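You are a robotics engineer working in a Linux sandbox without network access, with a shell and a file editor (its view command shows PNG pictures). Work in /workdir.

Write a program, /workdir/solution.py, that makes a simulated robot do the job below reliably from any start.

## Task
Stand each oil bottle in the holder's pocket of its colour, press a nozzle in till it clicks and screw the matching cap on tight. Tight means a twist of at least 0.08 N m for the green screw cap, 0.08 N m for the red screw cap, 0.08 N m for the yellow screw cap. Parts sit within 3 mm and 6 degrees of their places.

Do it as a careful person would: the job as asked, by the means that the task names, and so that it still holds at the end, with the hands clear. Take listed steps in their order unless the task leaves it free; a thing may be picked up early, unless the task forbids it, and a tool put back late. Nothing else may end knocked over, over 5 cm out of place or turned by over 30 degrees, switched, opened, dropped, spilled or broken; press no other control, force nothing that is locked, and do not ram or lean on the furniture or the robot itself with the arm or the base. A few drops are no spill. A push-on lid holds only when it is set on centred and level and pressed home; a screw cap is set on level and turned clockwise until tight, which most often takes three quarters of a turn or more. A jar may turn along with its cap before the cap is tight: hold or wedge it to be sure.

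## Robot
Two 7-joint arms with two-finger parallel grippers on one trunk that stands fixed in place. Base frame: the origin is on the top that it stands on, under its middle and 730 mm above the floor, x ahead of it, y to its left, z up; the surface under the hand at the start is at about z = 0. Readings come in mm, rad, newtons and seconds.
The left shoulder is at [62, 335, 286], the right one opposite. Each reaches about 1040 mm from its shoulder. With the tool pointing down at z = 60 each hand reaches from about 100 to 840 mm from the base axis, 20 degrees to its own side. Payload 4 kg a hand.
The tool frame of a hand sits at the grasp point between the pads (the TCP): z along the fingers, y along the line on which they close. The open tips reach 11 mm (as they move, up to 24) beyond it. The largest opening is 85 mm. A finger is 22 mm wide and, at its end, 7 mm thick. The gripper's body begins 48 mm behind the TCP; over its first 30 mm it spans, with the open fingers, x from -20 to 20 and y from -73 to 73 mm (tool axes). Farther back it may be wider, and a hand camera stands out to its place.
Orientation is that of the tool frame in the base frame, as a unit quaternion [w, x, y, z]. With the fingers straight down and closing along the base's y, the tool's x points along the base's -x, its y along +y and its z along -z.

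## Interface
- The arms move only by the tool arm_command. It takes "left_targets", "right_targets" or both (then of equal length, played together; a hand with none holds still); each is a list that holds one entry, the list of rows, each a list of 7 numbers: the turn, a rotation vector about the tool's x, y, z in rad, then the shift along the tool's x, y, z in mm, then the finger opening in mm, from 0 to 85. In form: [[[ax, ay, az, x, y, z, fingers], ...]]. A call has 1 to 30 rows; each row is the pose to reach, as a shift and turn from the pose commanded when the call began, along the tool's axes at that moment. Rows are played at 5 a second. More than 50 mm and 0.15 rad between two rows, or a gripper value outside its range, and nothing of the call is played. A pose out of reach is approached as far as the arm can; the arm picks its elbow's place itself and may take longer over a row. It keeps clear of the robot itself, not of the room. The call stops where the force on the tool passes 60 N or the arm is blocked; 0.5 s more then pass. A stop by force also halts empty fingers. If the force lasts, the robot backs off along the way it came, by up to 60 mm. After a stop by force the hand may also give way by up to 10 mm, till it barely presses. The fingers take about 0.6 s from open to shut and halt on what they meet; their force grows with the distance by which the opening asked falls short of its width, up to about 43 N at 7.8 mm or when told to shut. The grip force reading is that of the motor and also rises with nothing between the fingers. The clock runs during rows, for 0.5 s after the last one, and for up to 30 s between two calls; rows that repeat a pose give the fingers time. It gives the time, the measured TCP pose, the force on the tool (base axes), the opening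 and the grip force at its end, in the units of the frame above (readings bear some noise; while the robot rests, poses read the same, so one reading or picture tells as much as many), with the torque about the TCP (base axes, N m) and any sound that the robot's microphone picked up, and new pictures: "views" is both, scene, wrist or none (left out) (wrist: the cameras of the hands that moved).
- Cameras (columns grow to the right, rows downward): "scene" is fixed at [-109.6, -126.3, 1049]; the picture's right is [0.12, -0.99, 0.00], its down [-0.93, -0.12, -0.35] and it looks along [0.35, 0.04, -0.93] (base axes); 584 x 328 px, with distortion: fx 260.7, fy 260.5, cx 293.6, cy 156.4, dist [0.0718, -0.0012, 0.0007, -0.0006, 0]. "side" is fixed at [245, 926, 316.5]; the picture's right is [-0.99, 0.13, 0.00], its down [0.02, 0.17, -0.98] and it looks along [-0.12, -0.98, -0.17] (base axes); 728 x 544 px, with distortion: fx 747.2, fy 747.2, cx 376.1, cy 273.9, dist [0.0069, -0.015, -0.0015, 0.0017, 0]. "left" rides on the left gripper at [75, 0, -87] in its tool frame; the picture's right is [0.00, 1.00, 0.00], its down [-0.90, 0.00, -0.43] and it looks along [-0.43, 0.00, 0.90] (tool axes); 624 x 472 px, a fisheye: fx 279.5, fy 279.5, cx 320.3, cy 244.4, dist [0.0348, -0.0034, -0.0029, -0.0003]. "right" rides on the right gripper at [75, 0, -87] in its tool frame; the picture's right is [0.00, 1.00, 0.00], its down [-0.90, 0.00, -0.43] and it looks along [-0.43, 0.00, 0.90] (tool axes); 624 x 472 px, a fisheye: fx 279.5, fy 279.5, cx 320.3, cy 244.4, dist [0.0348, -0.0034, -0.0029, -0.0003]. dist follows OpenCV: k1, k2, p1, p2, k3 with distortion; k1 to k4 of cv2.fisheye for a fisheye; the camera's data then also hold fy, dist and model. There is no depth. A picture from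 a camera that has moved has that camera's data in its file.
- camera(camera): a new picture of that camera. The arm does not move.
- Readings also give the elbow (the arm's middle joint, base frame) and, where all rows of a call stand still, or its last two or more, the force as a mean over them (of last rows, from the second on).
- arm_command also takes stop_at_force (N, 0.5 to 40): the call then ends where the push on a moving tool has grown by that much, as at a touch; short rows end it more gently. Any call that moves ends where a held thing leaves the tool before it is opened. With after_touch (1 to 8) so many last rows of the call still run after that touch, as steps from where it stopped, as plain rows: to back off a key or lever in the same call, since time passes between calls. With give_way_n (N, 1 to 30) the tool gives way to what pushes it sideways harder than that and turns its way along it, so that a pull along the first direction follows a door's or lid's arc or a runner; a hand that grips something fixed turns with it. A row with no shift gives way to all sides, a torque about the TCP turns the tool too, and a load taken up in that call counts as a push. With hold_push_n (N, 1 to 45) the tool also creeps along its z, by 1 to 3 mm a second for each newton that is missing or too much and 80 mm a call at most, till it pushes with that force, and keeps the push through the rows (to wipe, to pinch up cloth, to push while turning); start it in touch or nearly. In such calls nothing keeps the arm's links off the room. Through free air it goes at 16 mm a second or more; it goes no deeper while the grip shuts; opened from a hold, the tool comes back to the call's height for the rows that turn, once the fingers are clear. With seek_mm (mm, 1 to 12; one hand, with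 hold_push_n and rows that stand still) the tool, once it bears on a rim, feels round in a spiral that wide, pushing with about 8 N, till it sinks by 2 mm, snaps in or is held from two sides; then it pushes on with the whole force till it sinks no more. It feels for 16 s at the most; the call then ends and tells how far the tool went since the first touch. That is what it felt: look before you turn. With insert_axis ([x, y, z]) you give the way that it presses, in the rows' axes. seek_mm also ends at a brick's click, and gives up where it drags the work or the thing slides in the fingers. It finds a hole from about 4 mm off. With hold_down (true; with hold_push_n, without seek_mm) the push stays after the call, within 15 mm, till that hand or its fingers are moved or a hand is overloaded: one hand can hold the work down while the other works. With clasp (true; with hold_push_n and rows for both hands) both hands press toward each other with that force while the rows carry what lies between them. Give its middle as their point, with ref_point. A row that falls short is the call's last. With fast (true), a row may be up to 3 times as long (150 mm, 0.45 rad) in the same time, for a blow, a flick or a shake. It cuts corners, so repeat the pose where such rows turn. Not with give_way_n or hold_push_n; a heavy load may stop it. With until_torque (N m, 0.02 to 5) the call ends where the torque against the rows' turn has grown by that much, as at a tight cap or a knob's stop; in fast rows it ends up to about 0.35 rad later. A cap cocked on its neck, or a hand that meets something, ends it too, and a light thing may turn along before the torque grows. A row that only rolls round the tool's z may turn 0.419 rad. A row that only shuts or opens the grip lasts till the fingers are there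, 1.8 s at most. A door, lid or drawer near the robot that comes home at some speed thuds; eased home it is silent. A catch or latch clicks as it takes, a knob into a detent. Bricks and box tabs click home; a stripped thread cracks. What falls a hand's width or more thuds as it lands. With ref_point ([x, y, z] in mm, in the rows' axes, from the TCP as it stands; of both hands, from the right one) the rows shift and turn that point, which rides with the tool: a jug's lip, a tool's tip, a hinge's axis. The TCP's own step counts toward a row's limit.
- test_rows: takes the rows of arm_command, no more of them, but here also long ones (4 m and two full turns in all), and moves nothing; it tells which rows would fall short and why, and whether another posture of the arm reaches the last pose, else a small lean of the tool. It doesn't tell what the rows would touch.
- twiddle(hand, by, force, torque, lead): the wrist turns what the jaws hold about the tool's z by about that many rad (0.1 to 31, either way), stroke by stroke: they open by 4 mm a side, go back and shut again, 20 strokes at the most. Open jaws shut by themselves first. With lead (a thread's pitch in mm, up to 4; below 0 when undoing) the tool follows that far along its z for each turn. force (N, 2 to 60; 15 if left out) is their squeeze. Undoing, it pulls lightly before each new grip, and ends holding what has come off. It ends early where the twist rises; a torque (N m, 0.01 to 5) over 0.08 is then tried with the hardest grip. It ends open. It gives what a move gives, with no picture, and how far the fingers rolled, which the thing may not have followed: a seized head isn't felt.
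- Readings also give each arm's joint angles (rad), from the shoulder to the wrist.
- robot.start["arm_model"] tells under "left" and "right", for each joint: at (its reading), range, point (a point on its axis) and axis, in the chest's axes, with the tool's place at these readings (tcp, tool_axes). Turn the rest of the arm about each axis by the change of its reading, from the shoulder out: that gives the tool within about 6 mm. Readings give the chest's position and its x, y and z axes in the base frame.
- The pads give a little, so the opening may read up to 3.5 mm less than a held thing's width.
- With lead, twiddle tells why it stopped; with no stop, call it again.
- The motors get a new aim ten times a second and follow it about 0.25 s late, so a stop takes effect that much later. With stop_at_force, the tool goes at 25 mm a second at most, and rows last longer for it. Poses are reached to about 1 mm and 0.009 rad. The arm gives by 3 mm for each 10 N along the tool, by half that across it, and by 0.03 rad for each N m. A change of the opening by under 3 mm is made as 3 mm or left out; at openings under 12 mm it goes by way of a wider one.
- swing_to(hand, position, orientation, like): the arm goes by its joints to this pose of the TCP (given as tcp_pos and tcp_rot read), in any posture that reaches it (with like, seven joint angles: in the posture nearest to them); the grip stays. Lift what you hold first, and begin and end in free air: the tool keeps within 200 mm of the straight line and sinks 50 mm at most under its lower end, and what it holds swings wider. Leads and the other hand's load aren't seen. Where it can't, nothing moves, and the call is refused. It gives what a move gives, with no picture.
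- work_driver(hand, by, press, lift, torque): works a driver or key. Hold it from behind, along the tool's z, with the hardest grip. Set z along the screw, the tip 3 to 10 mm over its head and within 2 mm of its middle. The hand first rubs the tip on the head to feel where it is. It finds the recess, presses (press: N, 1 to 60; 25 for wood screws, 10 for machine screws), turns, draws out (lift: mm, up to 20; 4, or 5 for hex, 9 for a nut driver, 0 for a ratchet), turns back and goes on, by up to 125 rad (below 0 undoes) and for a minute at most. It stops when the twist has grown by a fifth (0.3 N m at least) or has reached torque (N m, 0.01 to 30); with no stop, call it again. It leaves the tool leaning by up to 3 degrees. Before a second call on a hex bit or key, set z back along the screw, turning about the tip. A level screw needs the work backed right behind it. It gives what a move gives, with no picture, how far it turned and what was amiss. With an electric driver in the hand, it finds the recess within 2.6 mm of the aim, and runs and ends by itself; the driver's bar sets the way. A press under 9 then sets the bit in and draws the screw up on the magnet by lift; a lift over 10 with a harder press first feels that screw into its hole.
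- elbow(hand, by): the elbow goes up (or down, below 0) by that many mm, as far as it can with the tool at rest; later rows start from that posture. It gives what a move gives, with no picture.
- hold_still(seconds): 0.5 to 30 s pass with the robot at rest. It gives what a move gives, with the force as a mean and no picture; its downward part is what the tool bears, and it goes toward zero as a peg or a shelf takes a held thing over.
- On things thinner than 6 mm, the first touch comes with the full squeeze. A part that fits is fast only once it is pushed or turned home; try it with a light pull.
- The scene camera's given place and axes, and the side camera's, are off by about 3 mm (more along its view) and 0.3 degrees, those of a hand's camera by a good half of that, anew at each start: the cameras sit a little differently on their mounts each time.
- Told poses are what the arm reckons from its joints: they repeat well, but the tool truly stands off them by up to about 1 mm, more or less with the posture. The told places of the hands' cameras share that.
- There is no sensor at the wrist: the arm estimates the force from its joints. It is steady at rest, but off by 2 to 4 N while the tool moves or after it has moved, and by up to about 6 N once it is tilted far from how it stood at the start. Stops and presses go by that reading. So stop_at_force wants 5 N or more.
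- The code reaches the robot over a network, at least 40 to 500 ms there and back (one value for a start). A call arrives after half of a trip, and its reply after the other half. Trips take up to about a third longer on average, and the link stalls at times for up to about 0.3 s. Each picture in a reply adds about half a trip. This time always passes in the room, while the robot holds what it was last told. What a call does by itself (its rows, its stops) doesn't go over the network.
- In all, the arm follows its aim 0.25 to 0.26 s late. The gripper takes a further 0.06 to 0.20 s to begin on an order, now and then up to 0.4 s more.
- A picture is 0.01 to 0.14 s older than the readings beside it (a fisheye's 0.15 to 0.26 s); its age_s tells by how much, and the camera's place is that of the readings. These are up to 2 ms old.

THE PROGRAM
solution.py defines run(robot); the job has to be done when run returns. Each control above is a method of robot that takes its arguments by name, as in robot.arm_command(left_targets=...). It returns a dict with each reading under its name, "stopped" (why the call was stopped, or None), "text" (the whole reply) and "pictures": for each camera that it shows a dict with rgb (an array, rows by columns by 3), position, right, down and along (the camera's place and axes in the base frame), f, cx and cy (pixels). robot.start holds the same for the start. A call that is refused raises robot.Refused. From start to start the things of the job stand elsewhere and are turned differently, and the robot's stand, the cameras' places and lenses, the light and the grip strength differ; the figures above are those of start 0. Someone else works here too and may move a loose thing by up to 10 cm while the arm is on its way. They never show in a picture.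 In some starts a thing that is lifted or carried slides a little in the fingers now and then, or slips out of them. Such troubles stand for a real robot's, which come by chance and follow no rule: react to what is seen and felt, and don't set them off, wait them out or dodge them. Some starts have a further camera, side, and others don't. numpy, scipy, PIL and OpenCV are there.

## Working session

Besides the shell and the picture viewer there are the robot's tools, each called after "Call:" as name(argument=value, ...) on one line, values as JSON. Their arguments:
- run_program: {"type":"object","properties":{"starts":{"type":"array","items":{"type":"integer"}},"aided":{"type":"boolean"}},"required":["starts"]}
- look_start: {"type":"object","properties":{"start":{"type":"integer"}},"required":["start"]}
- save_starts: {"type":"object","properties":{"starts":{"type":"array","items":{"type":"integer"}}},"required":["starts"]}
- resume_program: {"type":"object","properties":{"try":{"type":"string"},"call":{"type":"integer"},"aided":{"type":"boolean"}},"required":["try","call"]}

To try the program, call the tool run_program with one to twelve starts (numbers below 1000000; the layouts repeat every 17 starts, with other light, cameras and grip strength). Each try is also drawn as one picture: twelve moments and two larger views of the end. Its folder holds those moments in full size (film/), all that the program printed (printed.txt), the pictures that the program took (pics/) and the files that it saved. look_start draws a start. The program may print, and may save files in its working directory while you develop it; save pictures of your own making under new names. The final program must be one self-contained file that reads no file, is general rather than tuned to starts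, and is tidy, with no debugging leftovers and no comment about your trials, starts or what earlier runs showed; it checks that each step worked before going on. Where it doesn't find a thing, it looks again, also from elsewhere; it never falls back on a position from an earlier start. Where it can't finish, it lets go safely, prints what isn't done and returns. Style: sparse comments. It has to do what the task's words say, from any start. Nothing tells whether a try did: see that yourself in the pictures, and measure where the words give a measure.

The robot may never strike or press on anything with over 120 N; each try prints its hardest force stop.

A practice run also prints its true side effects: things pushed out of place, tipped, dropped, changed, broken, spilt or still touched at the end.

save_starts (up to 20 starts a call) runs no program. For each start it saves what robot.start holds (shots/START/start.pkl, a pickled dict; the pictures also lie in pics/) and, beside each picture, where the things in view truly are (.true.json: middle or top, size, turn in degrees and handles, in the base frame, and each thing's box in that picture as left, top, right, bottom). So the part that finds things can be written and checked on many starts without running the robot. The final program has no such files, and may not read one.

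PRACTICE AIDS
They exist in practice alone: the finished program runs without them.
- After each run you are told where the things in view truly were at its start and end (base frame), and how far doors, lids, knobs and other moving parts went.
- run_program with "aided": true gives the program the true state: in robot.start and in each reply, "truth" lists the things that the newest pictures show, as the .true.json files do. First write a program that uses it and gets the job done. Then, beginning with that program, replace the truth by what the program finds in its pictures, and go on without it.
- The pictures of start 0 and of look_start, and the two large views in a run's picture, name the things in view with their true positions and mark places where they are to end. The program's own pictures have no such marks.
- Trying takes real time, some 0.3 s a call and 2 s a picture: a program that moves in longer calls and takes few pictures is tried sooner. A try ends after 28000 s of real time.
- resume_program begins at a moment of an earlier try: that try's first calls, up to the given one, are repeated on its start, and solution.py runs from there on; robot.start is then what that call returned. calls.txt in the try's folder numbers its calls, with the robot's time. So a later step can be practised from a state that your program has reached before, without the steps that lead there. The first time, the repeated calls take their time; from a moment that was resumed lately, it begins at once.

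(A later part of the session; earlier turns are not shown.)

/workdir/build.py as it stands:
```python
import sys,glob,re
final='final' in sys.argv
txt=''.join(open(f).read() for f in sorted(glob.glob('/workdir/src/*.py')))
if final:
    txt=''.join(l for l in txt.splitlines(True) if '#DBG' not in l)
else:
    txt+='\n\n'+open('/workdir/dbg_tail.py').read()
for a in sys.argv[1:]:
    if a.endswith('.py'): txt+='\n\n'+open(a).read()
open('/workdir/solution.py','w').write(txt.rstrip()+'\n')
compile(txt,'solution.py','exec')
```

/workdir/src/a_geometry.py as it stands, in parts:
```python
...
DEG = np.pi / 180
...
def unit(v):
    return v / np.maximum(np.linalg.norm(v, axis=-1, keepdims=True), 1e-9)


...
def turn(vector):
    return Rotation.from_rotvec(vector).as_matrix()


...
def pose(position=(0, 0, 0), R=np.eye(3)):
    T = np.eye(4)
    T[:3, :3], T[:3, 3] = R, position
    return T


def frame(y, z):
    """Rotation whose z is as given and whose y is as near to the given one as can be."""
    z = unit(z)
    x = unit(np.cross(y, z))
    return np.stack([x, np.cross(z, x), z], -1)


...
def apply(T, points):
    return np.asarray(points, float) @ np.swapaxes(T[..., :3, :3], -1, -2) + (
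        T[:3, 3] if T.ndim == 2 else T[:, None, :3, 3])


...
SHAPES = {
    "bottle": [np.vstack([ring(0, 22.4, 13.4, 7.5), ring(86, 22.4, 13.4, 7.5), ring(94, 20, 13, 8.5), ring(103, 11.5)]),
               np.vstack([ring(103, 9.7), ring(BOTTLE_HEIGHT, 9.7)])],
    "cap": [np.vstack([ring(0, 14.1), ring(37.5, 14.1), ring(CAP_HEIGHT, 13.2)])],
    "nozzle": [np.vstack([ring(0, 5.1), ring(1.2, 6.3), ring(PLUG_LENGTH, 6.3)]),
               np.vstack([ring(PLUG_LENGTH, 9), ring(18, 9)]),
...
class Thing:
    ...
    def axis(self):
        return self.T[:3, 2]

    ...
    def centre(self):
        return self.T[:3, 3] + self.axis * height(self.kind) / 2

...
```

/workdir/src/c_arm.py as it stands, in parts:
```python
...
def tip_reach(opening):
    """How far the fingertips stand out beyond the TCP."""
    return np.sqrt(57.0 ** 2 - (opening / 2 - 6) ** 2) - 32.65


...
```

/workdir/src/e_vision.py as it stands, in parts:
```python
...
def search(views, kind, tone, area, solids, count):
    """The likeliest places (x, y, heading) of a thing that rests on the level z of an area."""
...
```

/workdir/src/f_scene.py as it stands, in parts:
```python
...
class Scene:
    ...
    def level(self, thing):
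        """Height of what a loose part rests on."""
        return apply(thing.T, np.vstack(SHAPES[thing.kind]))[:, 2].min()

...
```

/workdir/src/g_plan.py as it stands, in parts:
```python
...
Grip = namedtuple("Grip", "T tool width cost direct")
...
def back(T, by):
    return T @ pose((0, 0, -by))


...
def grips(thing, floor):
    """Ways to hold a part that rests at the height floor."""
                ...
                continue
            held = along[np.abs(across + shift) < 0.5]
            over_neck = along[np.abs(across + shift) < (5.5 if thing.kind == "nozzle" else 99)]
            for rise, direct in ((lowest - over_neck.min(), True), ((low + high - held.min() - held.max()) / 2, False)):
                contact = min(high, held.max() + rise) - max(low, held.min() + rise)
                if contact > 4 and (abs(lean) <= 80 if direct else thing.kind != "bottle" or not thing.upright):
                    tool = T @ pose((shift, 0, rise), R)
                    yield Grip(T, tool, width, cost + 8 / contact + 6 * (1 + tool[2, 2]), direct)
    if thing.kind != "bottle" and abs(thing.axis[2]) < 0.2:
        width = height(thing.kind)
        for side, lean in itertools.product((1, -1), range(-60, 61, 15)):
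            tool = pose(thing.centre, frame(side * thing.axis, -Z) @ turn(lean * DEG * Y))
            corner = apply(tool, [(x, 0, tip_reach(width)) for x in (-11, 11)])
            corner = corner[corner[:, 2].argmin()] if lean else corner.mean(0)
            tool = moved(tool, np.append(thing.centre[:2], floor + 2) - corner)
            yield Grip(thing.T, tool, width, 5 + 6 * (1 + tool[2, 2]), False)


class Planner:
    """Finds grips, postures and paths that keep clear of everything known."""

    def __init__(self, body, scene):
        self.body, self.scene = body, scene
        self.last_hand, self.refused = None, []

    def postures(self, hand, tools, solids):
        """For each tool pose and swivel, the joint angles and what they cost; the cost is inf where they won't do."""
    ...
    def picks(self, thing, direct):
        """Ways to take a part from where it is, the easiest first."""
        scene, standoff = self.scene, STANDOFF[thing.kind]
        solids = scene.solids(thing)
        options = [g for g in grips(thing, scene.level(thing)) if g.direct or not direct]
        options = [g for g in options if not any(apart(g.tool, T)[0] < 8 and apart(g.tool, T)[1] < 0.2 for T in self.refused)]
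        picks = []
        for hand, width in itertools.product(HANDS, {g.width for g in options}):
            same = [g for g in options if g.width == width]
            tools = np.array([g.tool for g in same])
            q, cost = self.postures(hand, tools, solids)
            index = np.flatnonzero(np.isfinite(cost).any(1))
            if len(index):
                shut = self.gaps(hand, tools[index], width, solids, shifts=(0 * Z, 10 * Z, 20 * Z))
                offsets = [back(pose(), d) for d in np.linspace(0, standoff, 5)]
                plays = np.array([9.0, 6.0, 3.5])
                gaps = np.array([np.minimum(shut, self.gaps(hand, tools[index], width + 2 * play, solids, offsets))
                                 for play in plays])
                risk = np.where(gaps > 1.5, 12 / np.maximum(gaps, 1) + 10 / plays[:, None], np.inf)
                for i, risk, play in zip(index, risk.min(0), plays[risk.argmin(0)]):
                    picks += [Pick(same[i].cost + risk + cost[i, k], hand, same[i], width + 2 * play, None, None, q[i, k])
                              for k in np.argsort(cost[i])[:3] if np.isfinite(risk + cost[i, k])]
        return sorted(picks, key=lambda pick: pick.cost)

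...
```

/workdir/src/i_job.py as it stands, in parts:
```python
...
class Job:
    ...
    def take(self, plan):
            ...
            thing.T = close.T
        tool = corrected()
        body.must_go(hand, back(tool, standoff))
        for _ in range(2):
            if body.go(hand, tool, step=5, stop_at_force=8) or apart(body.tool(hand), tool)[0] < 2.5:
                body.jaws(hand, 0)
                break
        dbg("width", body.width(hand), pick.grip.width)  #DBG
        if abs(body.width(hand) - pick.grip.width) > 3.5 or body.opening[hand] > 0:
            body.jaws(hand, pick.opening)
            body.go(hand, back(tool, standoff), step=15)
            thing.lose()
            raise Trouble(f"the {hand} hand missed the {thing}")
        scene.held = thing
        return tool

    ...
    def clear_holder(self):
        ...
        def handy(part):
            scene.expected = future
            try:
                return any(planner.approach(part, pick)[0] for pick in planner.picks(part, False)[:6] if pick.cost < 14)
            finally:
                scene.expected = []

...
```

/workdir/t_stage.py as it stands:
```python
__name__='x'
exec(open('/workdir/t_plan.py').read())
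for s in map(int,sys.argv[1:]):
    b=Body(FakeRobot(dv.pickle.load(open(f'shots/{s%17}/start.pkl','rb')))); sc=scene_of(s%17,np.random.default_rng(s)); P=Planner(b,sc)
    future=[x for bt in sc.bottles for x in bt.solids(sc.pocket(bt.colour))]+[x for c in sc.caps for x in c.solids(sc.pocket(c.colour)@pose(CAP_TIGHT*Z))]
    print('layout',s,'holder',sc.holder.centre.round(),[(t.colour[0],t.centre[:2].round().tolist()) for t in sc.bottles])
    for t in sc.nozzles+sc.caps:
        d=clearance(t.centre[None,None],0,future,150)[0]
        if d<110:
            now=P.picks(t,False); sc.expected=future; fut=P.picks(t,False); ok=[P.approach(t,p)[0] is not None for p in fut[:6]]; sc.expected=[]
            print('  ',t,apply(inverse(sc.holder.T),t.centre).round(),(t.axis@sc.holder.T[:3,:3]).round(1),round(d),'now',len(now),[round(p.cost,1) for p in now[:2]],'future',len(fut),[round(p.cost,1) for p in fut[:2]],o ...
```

```bash
cd /workdir; python3 - <<'E'
s=open('src/g_plan.py').read()
a=s.index('    if thing.kind != "bottle" and abs(thing.axis[2]) < 0.2:'); b=s.index("class Planner")
s=s[:a].rstrip()+'''


def rough_grips(thing, floor):
    """Ways to hold a small lying part askew, which will do to get it out of a corner."""
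    points = apply(thing.T, np.vstack(SHAPES[thing.kind])) - thing.centre
    for skew in range(0, 360, 15):
        y = turn(skew * DEG * Z) @ unit(thing.axis * (1, 1, 0))
        width, middle = float(np.ceil(np.ptp(points @ y) / 2) * 2), ((points @ y).min() + (points @ y).max()) / 2
        for lean, offset in itertools.product(range(-45, 46, 15), (0, 6, -6)):
            R = frame(y, -Z) @ turn(lean * DEG * Y)
            tip = np.append(thing.centre[:2], floor + 2 + 11 * abs(R[2, 0])) + middle * y + offset * np.cross(y, Z)
            across, _, along = (thing.centre - tip) @ R
            if abs(across) < 8.5 and along < -3:
                cost = 7 + 3 * abs(np.sin(2 * skew * DEG)) + abs(across) / 6 + 6 * (1 + R[2, 2])
                yield Grip(thing.T, back(pose(tip, R), tip_reach(width)), width, cost, False)


'''+s[b:]
s=s.replace('''        options = [g for g in grips(thing, scene.level(thing)) if g.direct or not direct]
''','''        options = [g for g in grips(thing, scene.level(thing)) if g.direct or not direct]
        if not direct and thing.kind != "bottle" and abs(thing.axis[2]) < 0.5:
            options += rough_grips(thing, scene.level(thing))
''')
open('src/g_plan.py','w').write(s)
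s=open('src/i_job.py').read()
s=s.replace("if abs(body.width(hand) - pick.grip.width) > 3.5 or body.opening[hand] > 0:","if abs(body.width(hand) - pick.grip.width) > (3.5 if plan.target else 0.6 * pick.grip.width) or body.opening[hand]:")
s=s.replace("planner.picks(part, False)[:6] if pick.cost < 14)","planner.picks(part, False)[:6] if pick.cost < 9)")
open('src/i_job.py','w').write(s)
E
python3 t_stage.py 2 4 11 15 | sed 's/np.float64//g'; (timeout 500 python3 t_plan.py 2 4 19 21 > v/p1.txt 2>&1 & timeout 500 python3 t_plan.py 11 15 28 32 > v/p2.txt 2>&1; wait); cat v/p1.txt v/p2.txt
```

```text
layout 2 holder [ 260. -120.   20.] [('g', [193.0, 300.0]), ('r', [300.0, 94.0]), ('y', [103.0, -120.0])]
   white nozzle [149.  30.   9.] [ 0.7 -0.7  0. ] 46 now 12 [(16.9), (17.3)] future 6 [(20.1), (20.5)] [True, True, True, True, True, True]
   white nozzle [-40.  89.   9.] [ 0.9 -0.5  0. ] 78 now 1589 [(4.2), (4.2)] future 1106 [(4.2), (4.2)] [True, True, True, True, True, True]
   white nozzle [  67. -121.    9.] [ 0.8 -0.6  0. ] 107 now 252 [(7.8), (7.8)] future 156 [(7.8), (7.8)] [False, True, False, True, False, True]
   red cap [170. -59.  14.] [-0.1  1.   0. ] 79 now 522 [(4.8), (5.2)] future 312 [(4.8), (5.2)] [True, True, True, True, True, True]
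   yellow cap [  2. -63.  14.] [-0.6  0.8  0. ] 48 now 96 [(8.0), (8.1)] future 21 [(8.0), (8.4)] [True, True, True, True, True, True]
layout 4 holder [260.  80.  20.] [('g', [86.0, 207.0]), ('r', [298.0, 399.0]), ('y', [389.0, 446.0])]
   white nozzle [17. 57.  9.] [-0.7 -0.7  0. ] 43 now 132 [(13.8), (14.0)] future 54 [(13.8), (14.0)] [True, True, True, True, True, True]
   white nozzle [ -71. -104.    9.] [-1.  -0.3  0. ] 89 now 756 [(4.1), (4.3)] future 453 [(4.1), (4.3)] [True, True, True, True, True, True]
layout 11 holder [260. 180.  20.] [('g', [350.0, 486.0]), ('r', [183.0, 264.0]), ('y', [327.0, 386.0])]
   white nozzle [-46. 116.   9.] [ 0.1 -1.   0. ] 104 now 1407 [(4.0), (4.1)] future 1152 [(4.0), (4.1)] [True, True, True, True, True, True]
   white nozzle [115. -90.   9.] [0.9 0.4 0. ] 77 now 1214 [(4.3), (4.5)] future 860 [(4.3), (4.5)] [True, True, True, True, True, True]
   white nozzle [-2. 49.  9.] [-0.6  0.8  0. ] 35 now 12 [(19.1), (19.2)] future 6 [(19.1), (19.4)] [True, True, True, True, True, True]
   yellow cap [136.  95.  14.] [-0.9  0.5  0. ] 87 now 2382 [(3.6), (3.7)] future 2021 [(3.6), (3.7)] [True, True, True, True, True, True]
layout 15 holder [260. -20.  20.] [('g', [157.0, 228.0]), ('r', [257.0, 315.0]), ('y', [104.0, 49.0])]
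   white nozzle [   4. -120.    9.] [-1.   0.2  0. ] 105 now 483 [(5.7), (5.9)] future 291 [(5.7), (5.9)] [True, True, True, True, True, True]
   green cap [76. 56. 14.] [ 0.9 -0.4  0. ] 42 now 84 [(13.7), (13.8)] future 24 [(14.9), (15.0)] [True, True, True, True, True, True]
   red cap [179. -76.  14.] [-0.3  1.   0. ] 96 now 1257 [(3.6), (3.6)] future 879 [(3.6), (3.6)] [True, True, True, True, True, True]
   yellow cap [196. -15.  14.] [-1.   0.1  0. ] 88 now 1332 [(5.2), (5.2)] future 828 [(5.2), (5.3)] [True, True, True, True, True, True]
2 21s *nL0/0 bR10/10 bR10/10 bL0/0 nL10/80 nR16/80 *nL10/10 nR20/70 cR33/60r cR42/50r *cL10/10 cL30/60r
4 11s *nL15/15 bR20/20 bR20/20 bL0/0 nL20/70 nR16/80 nL20/70 cL20/70l cR40/50r *cL20/20 cL50/40l
19 22s *nL0/0 bR10/10 bR10/10 bL0/0 nL10/80 nR16/80 *nL10/10 nR20/70 cR33/60r *cL0/0 cL40/50r *cL10/10 cL30/60r
21 8s bR20/20 bR20/20 bL0/0 nL20/70 nL20/70 nL30/60 cL20/70l cL50/40l *cL20/20 cL50/40l
11 12s *nR15/15 bR30/30 bR10/10 bR20/20 nR10/80 nR16/80 nR10/80 cR20/70l cR30/60r *cR10/10 cR30/60r
15 14s *cL15/15 bR10/10 bR0/0 bR10/10 nR50/40 nL20/70 *nL10/10 nL10/80 cL10/80l cL20/70l cL18/80r
28 12s *nR15/15 bR30/30 bR10/10 bR20/20 nR10/80 nR16/80 nR16/80 cR20/70l cR30/60r *cR10/10 cR40/50r
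32 11s *cL15/15 bR10/10 bR0/0 bR10/10 nR50/40 nL30/60 nL50/40 cL40/50l cL20/70l cL18/80r
```

```bash
cd /workdir; python3 build.py; cat > lg.py <<'E'
# usage: lg.py run [pattern]  - compact view of out.txt
import sys,glob,re
for d in sorted(glob.glob(f'/workdir/runs/{sys.argv[1]}*')):
    print('--',d.split('/')[-1])
    for l in open(d+'/out.txt'):
        if re.search(sys.argv[2] if len(sys.argv)>2 else r'^(?!  \.)',l): print(l.rstrip()[:int(sys.argv[3]) if len(sys.argv)>3 else 200])
E
```

```text
(no output)
```

Call:
run_program(starts=[34,35,36,37,38,39,40,41,42,43,44,45], aided=true)

```text
start 34: the program ran to its end; ended at 1151 s after 587 calls; force stops 0; side effects: none; picture: runs/016_start34/film.png
truly, at the start (base frame, mm): amla oil bottle middle [332.0, 322.0, 59.0], turned 144.0 degrees; hibiscus oil bottle middle [184.0, 268.0, 59.0], turned -3.0 degrees; sesame oil bottle middle [296.0, 65.0, 59.0], turned 18.0 degrees; white nozzle middle [63.0, -244.0, 9.0], turned 95.0 degrees; green screw cap middle [52.0, -82.0, 14.0], turned -163.0 degrees; white nozzle middle [85.0, 61.0, 9.0], turned 142.0 degrees; red screw cap middle [377.0, -260.0, 14.0], turned 72.0 degrees; white nozzle middle [182.0, -147.0, 9.0], turned 169.0 degrees; yellow screw cap middle [87.0, -176.0, 14.0], turned -114.0 degrees; leaflet middle [453.0, -2.0, 133.0], turned -95.0 degrees; nozzle stand middle [255.0, -235.0, 7.0], turned -90.0 degrees
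truly, at the end (base frame, mm): amla oil bottle middle [210.0, 116.0, 67.0], turned 88.0 degrees; hibiscus oil bottle middle [210.0, 29.0, 67.0], turned 90.0 degrees; sesame oil bottle middle [210.0, -54.0, 67.0], turned 89.0 degrees; white nozzle middle [210.0, -55.0, 132.0], turned -115.0 degrees; green screw cap middle [210.0, 116.0, 130.0], turned -95.0 degrees; red screw cap middle [210.0, 29.0, 130.0], turned -135.0 degrees; white nozzle middle [210.0, 116.0, 132.0], turned 41.0 degrees; yellow screw cap middle [210.0, -54.0, 130.0], turned -150.0 degrees; spare carton middle [300.0, -550.0, 100.0], turned -83.0 degrees
the green cap is not where it was; trying again | the green cap is not where it was; trying again | the white nozzle is not where it was; trying again | the left hand missed the white nozzle; trying again | the white nozzle is not where it was; trying again | the left arm can't make that move; trying again | the green cap is upside down; trying again | the red cap is not where it was; trying again | All three bottles are in place, plugged and capped. | real 1717

start 35: the program ran to its end; ended at 956 s after 402 calls; force stops 0; side effects: none; picture: runs/016_start35/film.png
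truly, at the start (base frame, mm): amla oil bottle middle [109.0, -188.0, 59.0], turned -89.0 degrees; hibiscus oil bottle middle [312.0, -128.0, 59.0], turned -114.0 degrees; sesame oil bottle middle [119.0, -119.0, 59.0], turned -161.0 degrees; white nozzle middle [740.0, -52.0, 9.0], turned 97.0 degrees; green screw cap middle [675.0, -319.0, 14.0], turned 137.0 degrees; white nozzle middle [512.0, -146.0, 9.0], turned -138.0 degrees; red screw cap middle [434.0, -138.0, 14.0], turned -150.0 degrees; white nozzle middle [477.0, -207.0, 9.0], turned 11.0 degrees; yellow screw cap middle [470.0, 61.0, 14.0], turned 172.0 degrees; leaflet middle [461.0, 245.0, 133.0], turned -2.0 degrees; nozzle stand middle [685.0, 5.0, 7.0], turned 0.0 degrees
truly, at the end (base frame, mm): amla oil bottle middle [334.0, -40.0, 67.0], turned 179.0 degrees; hibiscus oil bottle middle [419.0, -40.0, 67.0], turned -180.0 degrees; sesame oil bottle middle [504.0, -39.0, 67.0], turned 180.0 degrees; white nozzle middle [504.0, -39.0, 132.0], turned -41.0 degrees; green screw cap middle [334.0, -40.0, 130.0], turned 105.0 degrees; white nozzle middle [419.0, -40.0, 132.0], turned 149.0 degrees; red screw cap middle [419.0, -40.0, 130.0], turned -76.0 degrees; white nozzle middle [335.0, -40.0, 132.0], turned 29.0 degrees; yellow screw cap middle [504.0, -39.0, 130.0], turned -76.0 degrees
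the green cap is not where it was; trying again | the green cap is not where it was; trying again | All three bottles are in place, plugged and capped. | real 1389

start 36: the program ran to its end; ended at 995 s after 446 calls; force stops 0; side effects: none; picture: runs/016_start36/film.png
truly, at the start (base frame, mm): amla oil bottle middle [193.0, 300.0, 59.0], turned 83.0 degrees; hibiscus oil bottle middle [300.0, 94.0, 59.0], turned 139.0 degrees; sesame oil bottle middle [103.0, -120.0, 59.0], turned -42.0 degrees; white nozzle middle [290.0, -269.0, 9.0], turned -47.0 degrees; green screw cap middle [381.0, -304.0, 14.0], turned 62.0 degrees; white nozzle middle [349.0, -80.0, 9.0], turned 149.0 degrees; red screw cap middle [201.0, -290.0, 14.0], turned -178.0 degrees; white nozzle middle [139.0, -187.0, 9.0], turned 52.0 degrees; yellow screw cap middle [197.0, -122.0, 14.0], turned -142.0 degrees; leaflet middle [548.0, -81.0, 133.0], turned -95.0 degrees; spare carton middle [350.0, -700.0, 100.0], turned -83.0 degrees; nozzle stand middle [305.0, -385.0, 7.0], turned -90.0 degrees
truly, at the end (base frame, mm): amla oil bottle middle [260.0, -34.0, 67.0], turned 90.0 degrees; hibiscus oil bottle middle [260.0, -121.0, 67.0], turned 88.0 degrees; sesame oil bottle middle [260.0, -205.0, 67.0], turned -92.0 degrees; white nozzle middle [360.0, -180.0, 9.0], turned -46.0 degrees; green screw cap middle [381.0, -304.0, 14.0], turned 62.0 degrees; white nozzle middle [260.0, -121.0, 132.0], turned 85.0 degrees; red screw cap middle [260.0, -121.0, 130.0], turned 118.0 degrees; white nozzle middle [260.0, -206.0, 132.0], turned 2.0 degrees; yellow screw cap middle [260.0, -205.0, 130.0], turned 151.0 degrees; spare carton middle [350.0, -700.0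, 100.0], turned -83.0 degrees; nozzle stand middle [305.0, -385.0, 7.0], turned -90.0 degrees
the red cap is not where it was; trying again | the green bottle is not in its pocket; trying again | Not done: the green bottle is not in its pocket; the green bottle has no nozzle clicked in; the green bottle has no cap screwed tight | real 1420

start 37: the program ran to its end; ended at 791 s after 380 calls; force stops 0; side effects: none; picture: runs/016_start37/film.png
truly, at the start (base frame, mm): amla oil bottle middle [231.0, 206.0, 59.0], turned 132.0 degrees; hibiscus oil bottle middle [317.0, 247.0, 59.0], turned 99.0 degrees; sesame oil bottle middle [171.0, 84.0, 59.0], turned -20.0 degrees; white nozzle middle [370.0, -275.0, 9.0], turned -118.0 degrees; green screw cap middle [353.0, -179.0, 14.0], turned -34.0 degrees; white nozzle middle [336.0, -1.0, 9.0], turned -109.0 degrees; red screw cap middle [198.0, -102.0, 14.0], turned -158.0 degrees; white nozzle middle [154.0, -248.0, 9.0], turned 148.0 degrees; yellow screw cap middle [74.0, -122.0, 14.0], turned -37.0 degrees; leaflet middle [549.0, -22.0, 133.0], turned -94.0 degrees; nozzle stand middle [305.0, -285.0, 7.0], turned -90.0 degrees; spare carton middle [350.0, -600.0, 100.0], turned -83.0 degrees
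truly, at the end (base frame, mm): amla oil bottle middle [260.0, 65.0, 67.0], turned 89.0 degrees; hibiscus oil bottle middle [260.0, -20.0, 67.0], turned 89.0 degrees; sesame oil bottle middle [260.0, -104.0, 67.0], turned -92.0 degrees; white nozzle middle [261.0, 65.0, 132.0], turned 33.0 degrees; green screw cap middle [260.0, 65.0, 130.0], turned 44.0 degrees; white nozzle middle [260.0, -104.0, 132.0], turned -160.0 degrees; red screw cap middle [260.0, -20.0, 130.0], turned -127.0 degrees; white nozzle middle [260.0, -20.0, 132.0], turned -139.0 degrees; yellow screw cap middle [260.0, -104.0, 130.0], turned -167.0 degrees; spare carton middle [350.0, -600.0, 100.0], turned -83.0 degrees
All three bottles are in place, plugged and capped. | real 1186

start 38: the program ran to its end; ended at 834 s after 371 calls; force stops 0; side effects: none; picture: runs/016_start38/film.png
truly, at the start (base frame, mm): amla oil bottle middle [86.0, 207.0, 59.0], turned 91.0 degrees; hibiscus oil bottle middle [298.0, 399.0, 59.0], turned -107.0 degrees; sesame oil bottle middle [389.0, 446.0, 59.0], turned -88.0 degrees; white nozzle middle [317.0, 63.0, 9.0], turned -44.0 degrees; green screw cap middle [387.0, -29.0, 14.0], turned 47.0 degrees; white nozzle middle [156.0, 151.0, 9.0], turned -164.0 degrees; red screw cap middle [142.0, -264.0, 14.0], turned 17.0 degrees; white nozzle middle [113.0, -189.0, 9.0], turned -114.0 degrees; yellow screw cap middle [99.0, -37.0, 14.0], turned 136.0 degrees; leaflet middle [548.0, 52.0, 133.0], turned -97.0 degrees; nozzle stand middle [305.0, -185.0, 7.0], turned -90.0 degrees
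truly, at the end (base frame, mm): amla oil bottle middle [261.0, 166.0, 67.0], turned 90.0 degrees; hibiscus oil bottle middle [260.0, 81.0, 67.0], turned -90.0 degrees; sesame oil bottle middle [260.0, -6.0, 67.0], turned -90.0 degrees; white nozzle middle [317.0, 63.0, 9.0], turned -44.0 degrees; green screw cap middle [261.0, 166.0, 130.0], turned 28.0 degrees; white nozzle middle [260.0, 81.0, 133.0], turned 166.0 degrees; red screw cap middle [260.0, 81.0, 130.0], turned -162.0 degrees; white nozzle middle [261.0, 166.0, 132.0], turned 17.0 degrees; yellow screw cap middle [99.0, -37.0, 14.0], turned 136.0 degrees; spare carton middle [350.0, -500.0, 100.0], turned -83.0 degrees
the white nozzle is not where it was; trying again | no way to take the white nozzle; trying again | Not done: the yellow bottle has no nozzle clicked in; the yellow bottle has no cap screwed tight | real 1149

start 39: the program ran to its end; ended at 1149 s after 507 calls; force stops 0; side effects: none; picture: runs/016_start39/film.png
truly, at the start (base frame, mm): amla oil bottle middle [22.0, 217.0, 59.0], turned -54.0 degrees; hibiscus oil bottle middle [209.0, 498.0, 59.0], turned -43.0 degrees; sesame oil bottle middle [87.0, 133.0, 59.0], turned 130.0 degrees; white nozzle middle [167.0, 131.0, 9.0], turned -158.0 degrees; green screw cap middle [167.0, -147.0, 14.0], turned -178.0 degrees; white nozzle middle [156.0, -319.0, 9.0], turned 23.0 degrees; red screw cap middle [244.0, -186.0, 14.0], turned -37.0 degrees; white nozzle middle [171.0, -68.0, 9.0], turned 125.0 degrees; yellow screw cap middle [347.0, 198.0, 14.0], turned 14.0 degrees; leaflet middle [496.0, 70.0, 133.0], turned -88.0 degrees; nozzle stand middle [305.0, -185.0, 7.0], turned -90.0 degrees
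truly, at the end (base frame, mm): amla oil bottle middle [260.0, 165.0, 67.0], turned -91.0 degrees; hibiscus oil bottle middle [260.0, 80.0, 67.0], turned -91.0 degrees; sesame oil bottle middle [260.0, -4.0, 67.0], turned 89.0 degrees; white nozzle middle [260.0, 165.0, 132.0], turned -145.0 degrees; green screw cap middle [260.0, 165.0, 130.0], turned -106.0 degrees; white nozzle middle [260.0, -4.0, 132.0], turned 176.0 degrees; red screw cap middle [260.0, 80.0, 130.0], turned -107.0 degrees; white nozzle middle [260.0, 80.0, 132.0], turned -65.0 degrees; yellow screw cap middle [260.0, -4.0, 130.0], turned 15.0 degrees; spare carton middle [350.0, -500.0, 100.0], turned -83.0 degrees
the white nozzle is not where it was; trying again | the green cap is not where it was; trying again | the left hand missed the white nozzle; trying again | the left hand missed the white nozzle; trying again | the left arm can't make that move; trying again | the left arm can't make that move; trying again | All three bottles are in place, plugged and capped. | real 1654

start 40: the program ran to its end; ended at 814 s after 351 calls; force stops 0; side effects: none; picture: runs/016_start40/film.png
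truly, at the start (base frame, mm): amla oil bottle middle [174.0, 358.0, 59.0], turned -47.0 degrees; hibiscus oil bottle middle [352.0, 428.0, 59.0], turned -27.0 degrees; sesame oil bottle middle [346.0, 310.0, 59.0], turned 70.0 degrees; white nozzle middle [173.0, -73.0, 9.0], turned 151.0 degrees; green screw cap middle [137.0, 129.0, 14.0], turned -162.0 degrees; white nozzle middle [75.0, -101.0, 9.0], turned -57.0 degrees; red screw cap middle [377.0, 19.0, 14.0], turned 91.0 degrees; white nozzle middle [251.0, -72.0, 9.0], turned 121.0 degrees; yellow screw cap middle [406.0, 110.0, 14.0], turned -133.0 degrees; leaflet middle [555.0, 110.0, 133.0], turned -87.0 degrees; nozzle stand middle [305.0, -135.0, 7.0], turned -90.0 degrees
truly, at the end (base frame, mm): amla oil bottle middle [260.0, 215.0, 67.0], turned -91.0 degrees; hibiscus oil bottle middle [260.0, 130.0, 67.0], turned -92.0 degrees; sesame oil bottle middle [260.0, 45.0, 67.0], turned 91.0 degrees; white nozzle middle [260.0, 215.0, 132.0], turned 63.0 degrees; green screw cap middle [260.0, 215.0, 130.0], turned -169.0 degrees; white nozzle middle [260.0, 45.0, 132.0], turned 26.0 degrees; red screw cap middle [260.0, 130.0, 130.0], turned 11.0 degrees; white nozzle middle [260.0, 130.0, 132.0], turned -123.0 degrees; yellow screw cap middle [260.0, 45.0, 130.0], turned -135.0 degrees; spare carton middle [350.0, -450.0, 100.0], turned -83.0 degrees
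All three bottles are in place, plugged and capped. | real 1161

start 41: the program ran to its end; ended at 1064 s after 456 calls; force stops 0; side effects: ho hibiscus nozzle on the floor; picture: runs/016_start41/film.png
truly, at the start (base frame, mm): amla oil bottle middle [337.0, 370.0, 59.0], turned 113.0 degrees; hibiscus oil bottle middle [349.0, 216.0, 59.0], turned 103.0 degrees; sesame oil bottle middle [173.0, 304.0, 59.0], turned 143.0 degrees; white nozzle middle [369.0, 291.0, 9.0], turned 29.0 degrees; green screw cap middle [195.0, 197.0, 14.0], turned -135.0 degrees; white nozzle middle [168.0, 81.0, 9.0], turned 69.0 degrees; red screw cap middle [371.0, 47.0, 14.0], turned 69.0 degrees; white nozzle middle [198.0, 6.0, 9.0], turned 26.0 degrees; yellow screw cap middle [395.0, 133.0, 14.0], turned 50.0 degrees; nozzle stand middle [305.0, -85.0, 7.0], turned -90.0 degrees; leaflet middle [543.0, 240.0, 133.0], turned -92.0 degrees
truly, at the end (base frame, mm): amla oil bottle middle [260.0, 266.0, 67.0], turned 89.0 degrees; hibiscus oil bottle middle [260.0, 180.0, 67.0], turned 89.0 degrees; sesame oil bottle middle [261.0, 95.0, 67.0], turned 90.0 degrees; white nozzle middle [260.0, 180.0, 133.0], turned 135.0 degrees; green screw cap middle [260.0, 266.0, 130.0], turned -112.0 degrees; white nozzle middle [-506.0, 1222.0, -721.0], turned 104.0 degrees; red screw cap middle [260.0, 180.0, 130.0], turned 28.0 degrees; white nozzle middle [260.0, 266.0, 132.0], turned 59.0 degrees; yellow screw cap middle [395.0, 133.0, 14.0], turned 50.0 degrees; spare carton middle [350.0, -400.0, 100.0], turned -83.0 degrees
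the green cap is not where it was; trying again | the white nozzle slipped out of the right hand; trying again | the white nozzle slipped out of the right hand; trying again | no way to take the white nozzle; trying again | Not done: the yellow bottle has no nozzle clicked in; the yellow bottle has no cap screwed tight | real 1481

start 42: the program ran to its end; ended at 961 s after 390 calls; force stops 0; side effects: none; picture: runs/016_start42/film.png
truly, at the start (base frame, mm): amla oil bottle middle [314.0, 273.0, 59.0], turned -138.0 degrees; hibiscus oil bottle middle [172.0, 328.0, 59.0], turned -151.0 degrees; sesame oil bottle middle [127.0, 188.0, 59.0], turned -80.0 degrees; white nozzle middle [61.0, 68.0, 9.0], turned 59.0 degrees; green screw cap middle [114.0, 107.0, 14.0], turned 67.0 degrees; white nozzle middle [303.0, 188.0, 9.0], turned 76.0 degrees; red screw cap middle [196.0, -71.0, 14.0], turned 154.0 degrees; white nozzle middle [59.0, -182.0, 9.0], turned -156.0 degrees; yellow screw cap middle [308.0, 37.0, 14.0], turned -99.0 degrees; leaflet middle [487.0, 131.0, 133.0], turned -86.0 degrees; nozzle stand middle [255.0, -135.0, 7.0], turned -90.0 degrees
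truly, at the end (base frame, mm): amla oil bottle middle [210.0, 216.0, 67.0], turned -90.0 degrees; hibiscus oil bottle middle [210.0, 130.0, 67.0], turned -90.0 degrees; sesame oil bottle middle [210.0, 44.0, 67.0], turned -90.0 degrees; white nozzle middle [61.0, 68.0, 9.0], turned 59.0 degrees; green screw cap middle [210.0, 216.0, 130.0], turned 45.0 degrees; white nozzle middle [210.0, 44.0, 132.0], turned -35.0 degrees; red screw cap middle [196.0, -71.0, 14.0], turned 154.0 degrees; yellow screw cap middle [210.0, 44.0, 130.0], turned -45.0 degrees; spare carton middle [300.0, -450.0, 100.0], turned -83.0 degrees
the green cap is not where it was; trying again | the red bottle is not in its pocket; trying again | Not done: the red bottle is not in its pocket; the red bottle has no nozzle clicked in; the red bottle has no cap screwed tight | real 1361

start 43: the program ran to its end; ended at 807 s after 318 calls; force stops 0; side effects: none; picture: runs/016_start43/film.png
truly, at the start (base frame, mm): amla oil bottle middle [371.0, -14.0, 59.0], turned -139.0 degrees; hibiscus oil bottle middle [195.0, 82.0, 59.0], turned 29.0 degrees; sesame oil bottle middle [113.0, 47.0, 59.0], turned -25.0 degrees; white nozzle middle [393.0, -77.0, 9.0], turned -58.0 degrees; green screw cap middle [156.0, -344.0, 14.0], turned 93.0 degrees; white nozzle middle [334.0, -156.0, 9.0], turned -54.0 degrees; red screw cap middle [195.0, -230.0, 14.0], turned 121.0 degrees; white nozzle middle [157.0, -116.0, 9.0], turned -12.0 degrees; yellow screw cap middle [145.0, -35.0, 14.0], turned 140.0 degrees; spare carton middle [350.0, -600.0, 100.0], turned -83.0 degrees; leaflet middle [555.0, -32.0, 133.0], turned -86.0 degrees; nozzle stand middle [305.0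, -285.0, 7.0], turned -90.0 degrees
truly, at the end (base frame, mm): amla oil bottle middle [260.0, 65.0, 67.0], turned -90.0 degrees; hibiscus oil bottle middle [260.0, -20.0, 67.0], turned 90.0 degrees; sesame oil bottle middle [260.0, -105.0, 67.0], turned -91.0 degrees; white nozzle middle [393.0, -77.0, 9.0], turned -58.0 degrees; green screw cap middle [156.0, -344.0, 14.0], turned 93.0 degrees; white nozzle middle [260.0, -105.0, 133.0], turned -157.0 degrees; red screw cap middle [260.0, -20.0, 130.0], turned 45.0 degrees; white nozzle middle [260.0, -20.0, 133.0], turned 46.0 degrees; yellow screw cap middle [260.0, -105.0, 130.0], turned 177.0 degrees; spare carton middle [350.0, -600.0, 100.0], turned -83.0 degrees
the green bottle is not in its pocket; trying again | the yellow cap is not where it was; trying again | the yellow cap is not where it was; trying again | the yellow cap is not where it was; trying again | Not done: the green bottle is not in its pocket; the green bottle has no nozzle clicked in; the green bottle has no cap screwed tight | real 1181

start 44: the program ran to its end; ended at 727 s after 352 calls; force stops 0; side effects: none; picture: runs/016_start44/film.png
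truly, at the start (base frame, mm): amla oil bottle middle [82.0, 138.0, 59.0], turned 97.0 degrees; hibiscus oil bottle middle [327.0, 216.0, 59.0], turned 100.0 degrees; sesame oil bottle middle [382.0, 142.0, 59.0], turned -92.0 degrees; white nozzle middle [226.0, -229.0, 9.0], turned -139.0 degrees; green screw cap middle [416.0, -295.0, 14.0], turned 50.0 degrees; white nozzle middle [63.0, -82.0, 9.0], turned 47.0 degrees; red screw cap middle [399.0, -133.0, 14.0], turned -106.0 degrees; white nozzle middle [82.0, -234.0, 9.0], turned -4.0 degrees; yellow screw cap middle [375.0, 29.0, 14.0], turned 62.0 degrees; leaflet middle [555.0, -31.0, 133.0], turned -93.0 degrees; nozzle stand middle [305.0, -285.0, 7.0], turned -90.0 degrees; spare carton middle [350.0, -600.0, 100.0], turned -83.0 degrees
truly, at the end (base frame, mm): amla oil bottle middle [260.0, 65.0, 67.0], turned 88.0 degrees; hibiscus oil bottle middle [260.0, -20.0, 67.0], turned 89.0 degrees; sesame oil bottle middle [260.0, -105.0, 67.0], turned -91.0 degrees; white nozzle middle [260.0, -20.0, 132.0], turned -146.0 degrees; green screw cap middle [260.0, 65.0, 130.0], turned 29.0 degrees; white nozzle middle [260.0, 65.0, 132.0], turned 33.0 degrees; red screw cap middle [260.0, -20.0, 130.0], turned -151.0 degrees; white nozzle middle [260.0, -105.0, 132.0], turned 17.0 degrees; yellow screw cap middle [260.0, -105.0, 130.0], turned 26.0 degrees; spare carton middle [350.0, -600.0, 100.0], turned -83.0 degrees
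no clear way for the right arm; trying again | All three bottles are in place, plugged and capped. | real 1115

start 45: the program ran to its end; ended at 791 s after 348 calls; force stops 0; side effects: none; picture: runs/016_start45/film.png
truly, at the start (base frame, mm): amla oil bottle middle [350.0, 486.0, 59.0], turned 90.0 degrees; hibiscus oil bottle middle [183.0, 264.0, 59.0], turned -96.0 degrees; sesame oil bottle middle [327.0, 386.0, 59.0], turned -61.0 degrees; white nozzle middle [376.0, 226.0, 9.0], turned 96.0 degrees; green screw cap middle [39.0, 80.0, 14.0], turned -88.0 degrees; white nozzle middle [170.0, 65.0, 9.0], turned 23.0 degrees; red screw cap middle [434.0, 11.0, 14.0], turned 41.0 degrees; white nozzle middle [309.0, 182.0, 9.0], turned -145.0 degrees; yellow screw cap middle [355.0, 44.0, 14.0], turned -117.0 degrees; nozzle stand middle [305.0, -85.0, 7.0], turned -90.0 degrees; leaflet middle [555.0, 279.0, 133.0], turned -82.0 degrees
truly, at the end (base frame, mm): amla oil bottle middle [260.0, 265.0, 67.0], turned 89.0 degrees; hibiscus oil bottle middle [260.0, 181.0, 67.0], turned -90.0 degrees; sesame oil bottle middle [261.0, 95.0, 67.0], turned -90.0 degrees; white nozzle middle [259.0, 266.0, 132.0], turned -36.0 degrees; green screw cap middle [260.0, 265.0, 130.0], turned -149.0 degrees; white nozzle middle [260.0, 181.0, 132.0], turned 131.0 degrees; red screw cap middle [260.0, 181.0, 130.0], turned -44.0 degrees; white nozzle middle [309.0, 182.0, 9.0], turned -145.0 degrees; yellow screw cap middle [355.0, 44.0, 14.0], turned -117.0 degrees; spare carton middle [350.0, -400.0, 100.0], turned -83.0 degrees
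the yellow cap is not where it was; trying again | the green cap is not where it was; trying again | Not done: the yellow bottle has no nozzle clicked in; the yellow bottle has no cap screwed tight | real 1096
```

```bash
cd /workdir
python3 lg.py 016_start36 '^(?!  \.|  # (hand|width|close|lower|push))' | head -50; python3 lg.py 016_start43 '^(?!  \.|  # (hand|width|close|lower|push))' | sed -n 14,50p
```

```text
-- 016_start36
  # found white leaflet [550.1 -77.3 132.5] [0. 0. 1.] 0.82 0.8
  # found wood carton [ 350.4 -699.5  100. ] [0. 0. 1.] 0.79 1.0
  # found wood stand [ 306.3 -383.4    7. ] [0. 0. 1.] 0.96 1.0
  # found green bottle [193.  298.9  59. ] [0. 0. 1.] 0.63 1.1
  # found green cap [ 382.9 -302.5   14.1] [-0.49 -0.87  0.  ] 0.92 1.0
  # found red cap [ 201.6 -288.3   14.1] [-1.   -0.06  0.  ] 0.81 1.0
  # found white nozzle [ 291.6 -267.3    9. ] [-0.73 -0.68  0.  ] 0.97 1.0
  # found white holder [ 258.7 -119.8   20.5] [0. 0. 1.] 0.89 1.2
  # found red bottle [300.1  94.4  59. ] [0. 0. 1.] 0.79 1.2
  # found yellow bottle [ 102.5 -118.    59. ] [0. 0. 1.] 0.68 1.2
  # found yellow cap [ 195.9 -120.5   14.1] [0.78 0.62 0.  ] 0.78 1.2
  # found white nozzle [348.1 -80.4   9. ] [-0.51 -0.86  0.  ] 0.82 1.2
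  # found white nozzle [ 137.6 -184.7    9. ] [-0.63 -0.77  0.  ] 0.72 1.2
  # labels [[0.0, 0.0, 0.0], [0.0, 0.0, 0.0], [0.0, 0.0, 0.0]]
  # labels [[0.0, 0.0, 1.0], [0.0, 0.8, 0.0], [0.9, 0.0, 0.0]]
  # ===== white nozzle left to None tilts 0 0
the red cap is not where it was; trying again
  # ===== white nozzle left to None tilts 0 0
  # ===== green bottle right to white holder tilts 10 10
the green bottle is not in its pocket; trying again
  # ===== red bottle right to white holder tilts 10 10
  # ===== yellow bottle left to white holder tilts 0 0
  # ===== white nozzle left to red bottle tilts 16 80
  # ===== white nozzle left to None tilts 12 12
  # ===== white nozzle left to yellow bottle tilts 30 60
  # ===== red cap right to red bottle tilts 42 50
  # ===== yellow cap left to None tilts 10 10
  # ===== yellow cap left to yellow bottle tilts 50 40
Not done: the green bottle is not in its pocket; the green bottle has no nozzle clicked in; the green bottle has no cap screwed tight
  # found white nozzle [ 156.2 -115.     9. ] [-0.98  0.21  0.  ] 0.9 1.2
  # found white nozzle [391.9 -76.8   9. ] [0.86 0.51 0.  ] 0.9 0.7
  # found white nozzle [ 332.6 -155.9    9. ] [0.78 0.62 0.  ] 0.78 1.1
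  # labels [[0.0, 0.0, 0.0], [0.0, 0.0, 0.0], [0.1, 0.0, 0.0]]
  # labels [[0.0, 0.0, 1.0], [0.0, 0.9, 0.0], [0.6, 0.0, 0.0]]
  # ===== green bottle right to white holder tilts 10 10
the green bottle is not in its pocket; trying again
  # doubt red bottle 0.37 0.85 2.7
  # ===== red bottle right to white holder tilts 0 0
  # ===== yellow bottle right to white holder tilts 0 0
  # ===== white nozzle left to red bottle tilts 20 70
  # doubt yellow cap 0.43 0.75 1.8
  # found yellow cap [160.1 -33.6  14.1] [0.87 0.48 0.  ] 0.62 0.7
  # ===== white nozzle left to yellow bottle tilts 20 70
  # doubt yellow cap 0.32 0.95 1.3
  # found yellow cap [146.9 -35.3  14.1] [ 0.76 -0.65  0.  ] 0.9 1.0
the yellow cap is not where it was; trying again
  # ===== white nozzle left to yellow bottle tilts 30 60
the yellow cap is not where it was; trying again
  # ===== white nozzle left to yellow bottle tilts 16 80
the yellow cap is not where it was; trying again
  # ===== white nozzle left to yellow bottle tilts 30 60
  # ===== red cap left to red bottle tilts 20 70
  # ===== yellow cap left to yellow bottle tilts 33 60
Not done: the green bottle is not in its pocket; the green bottle has no nozzle clicked in; the green bottle has no cap screwed tight
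```

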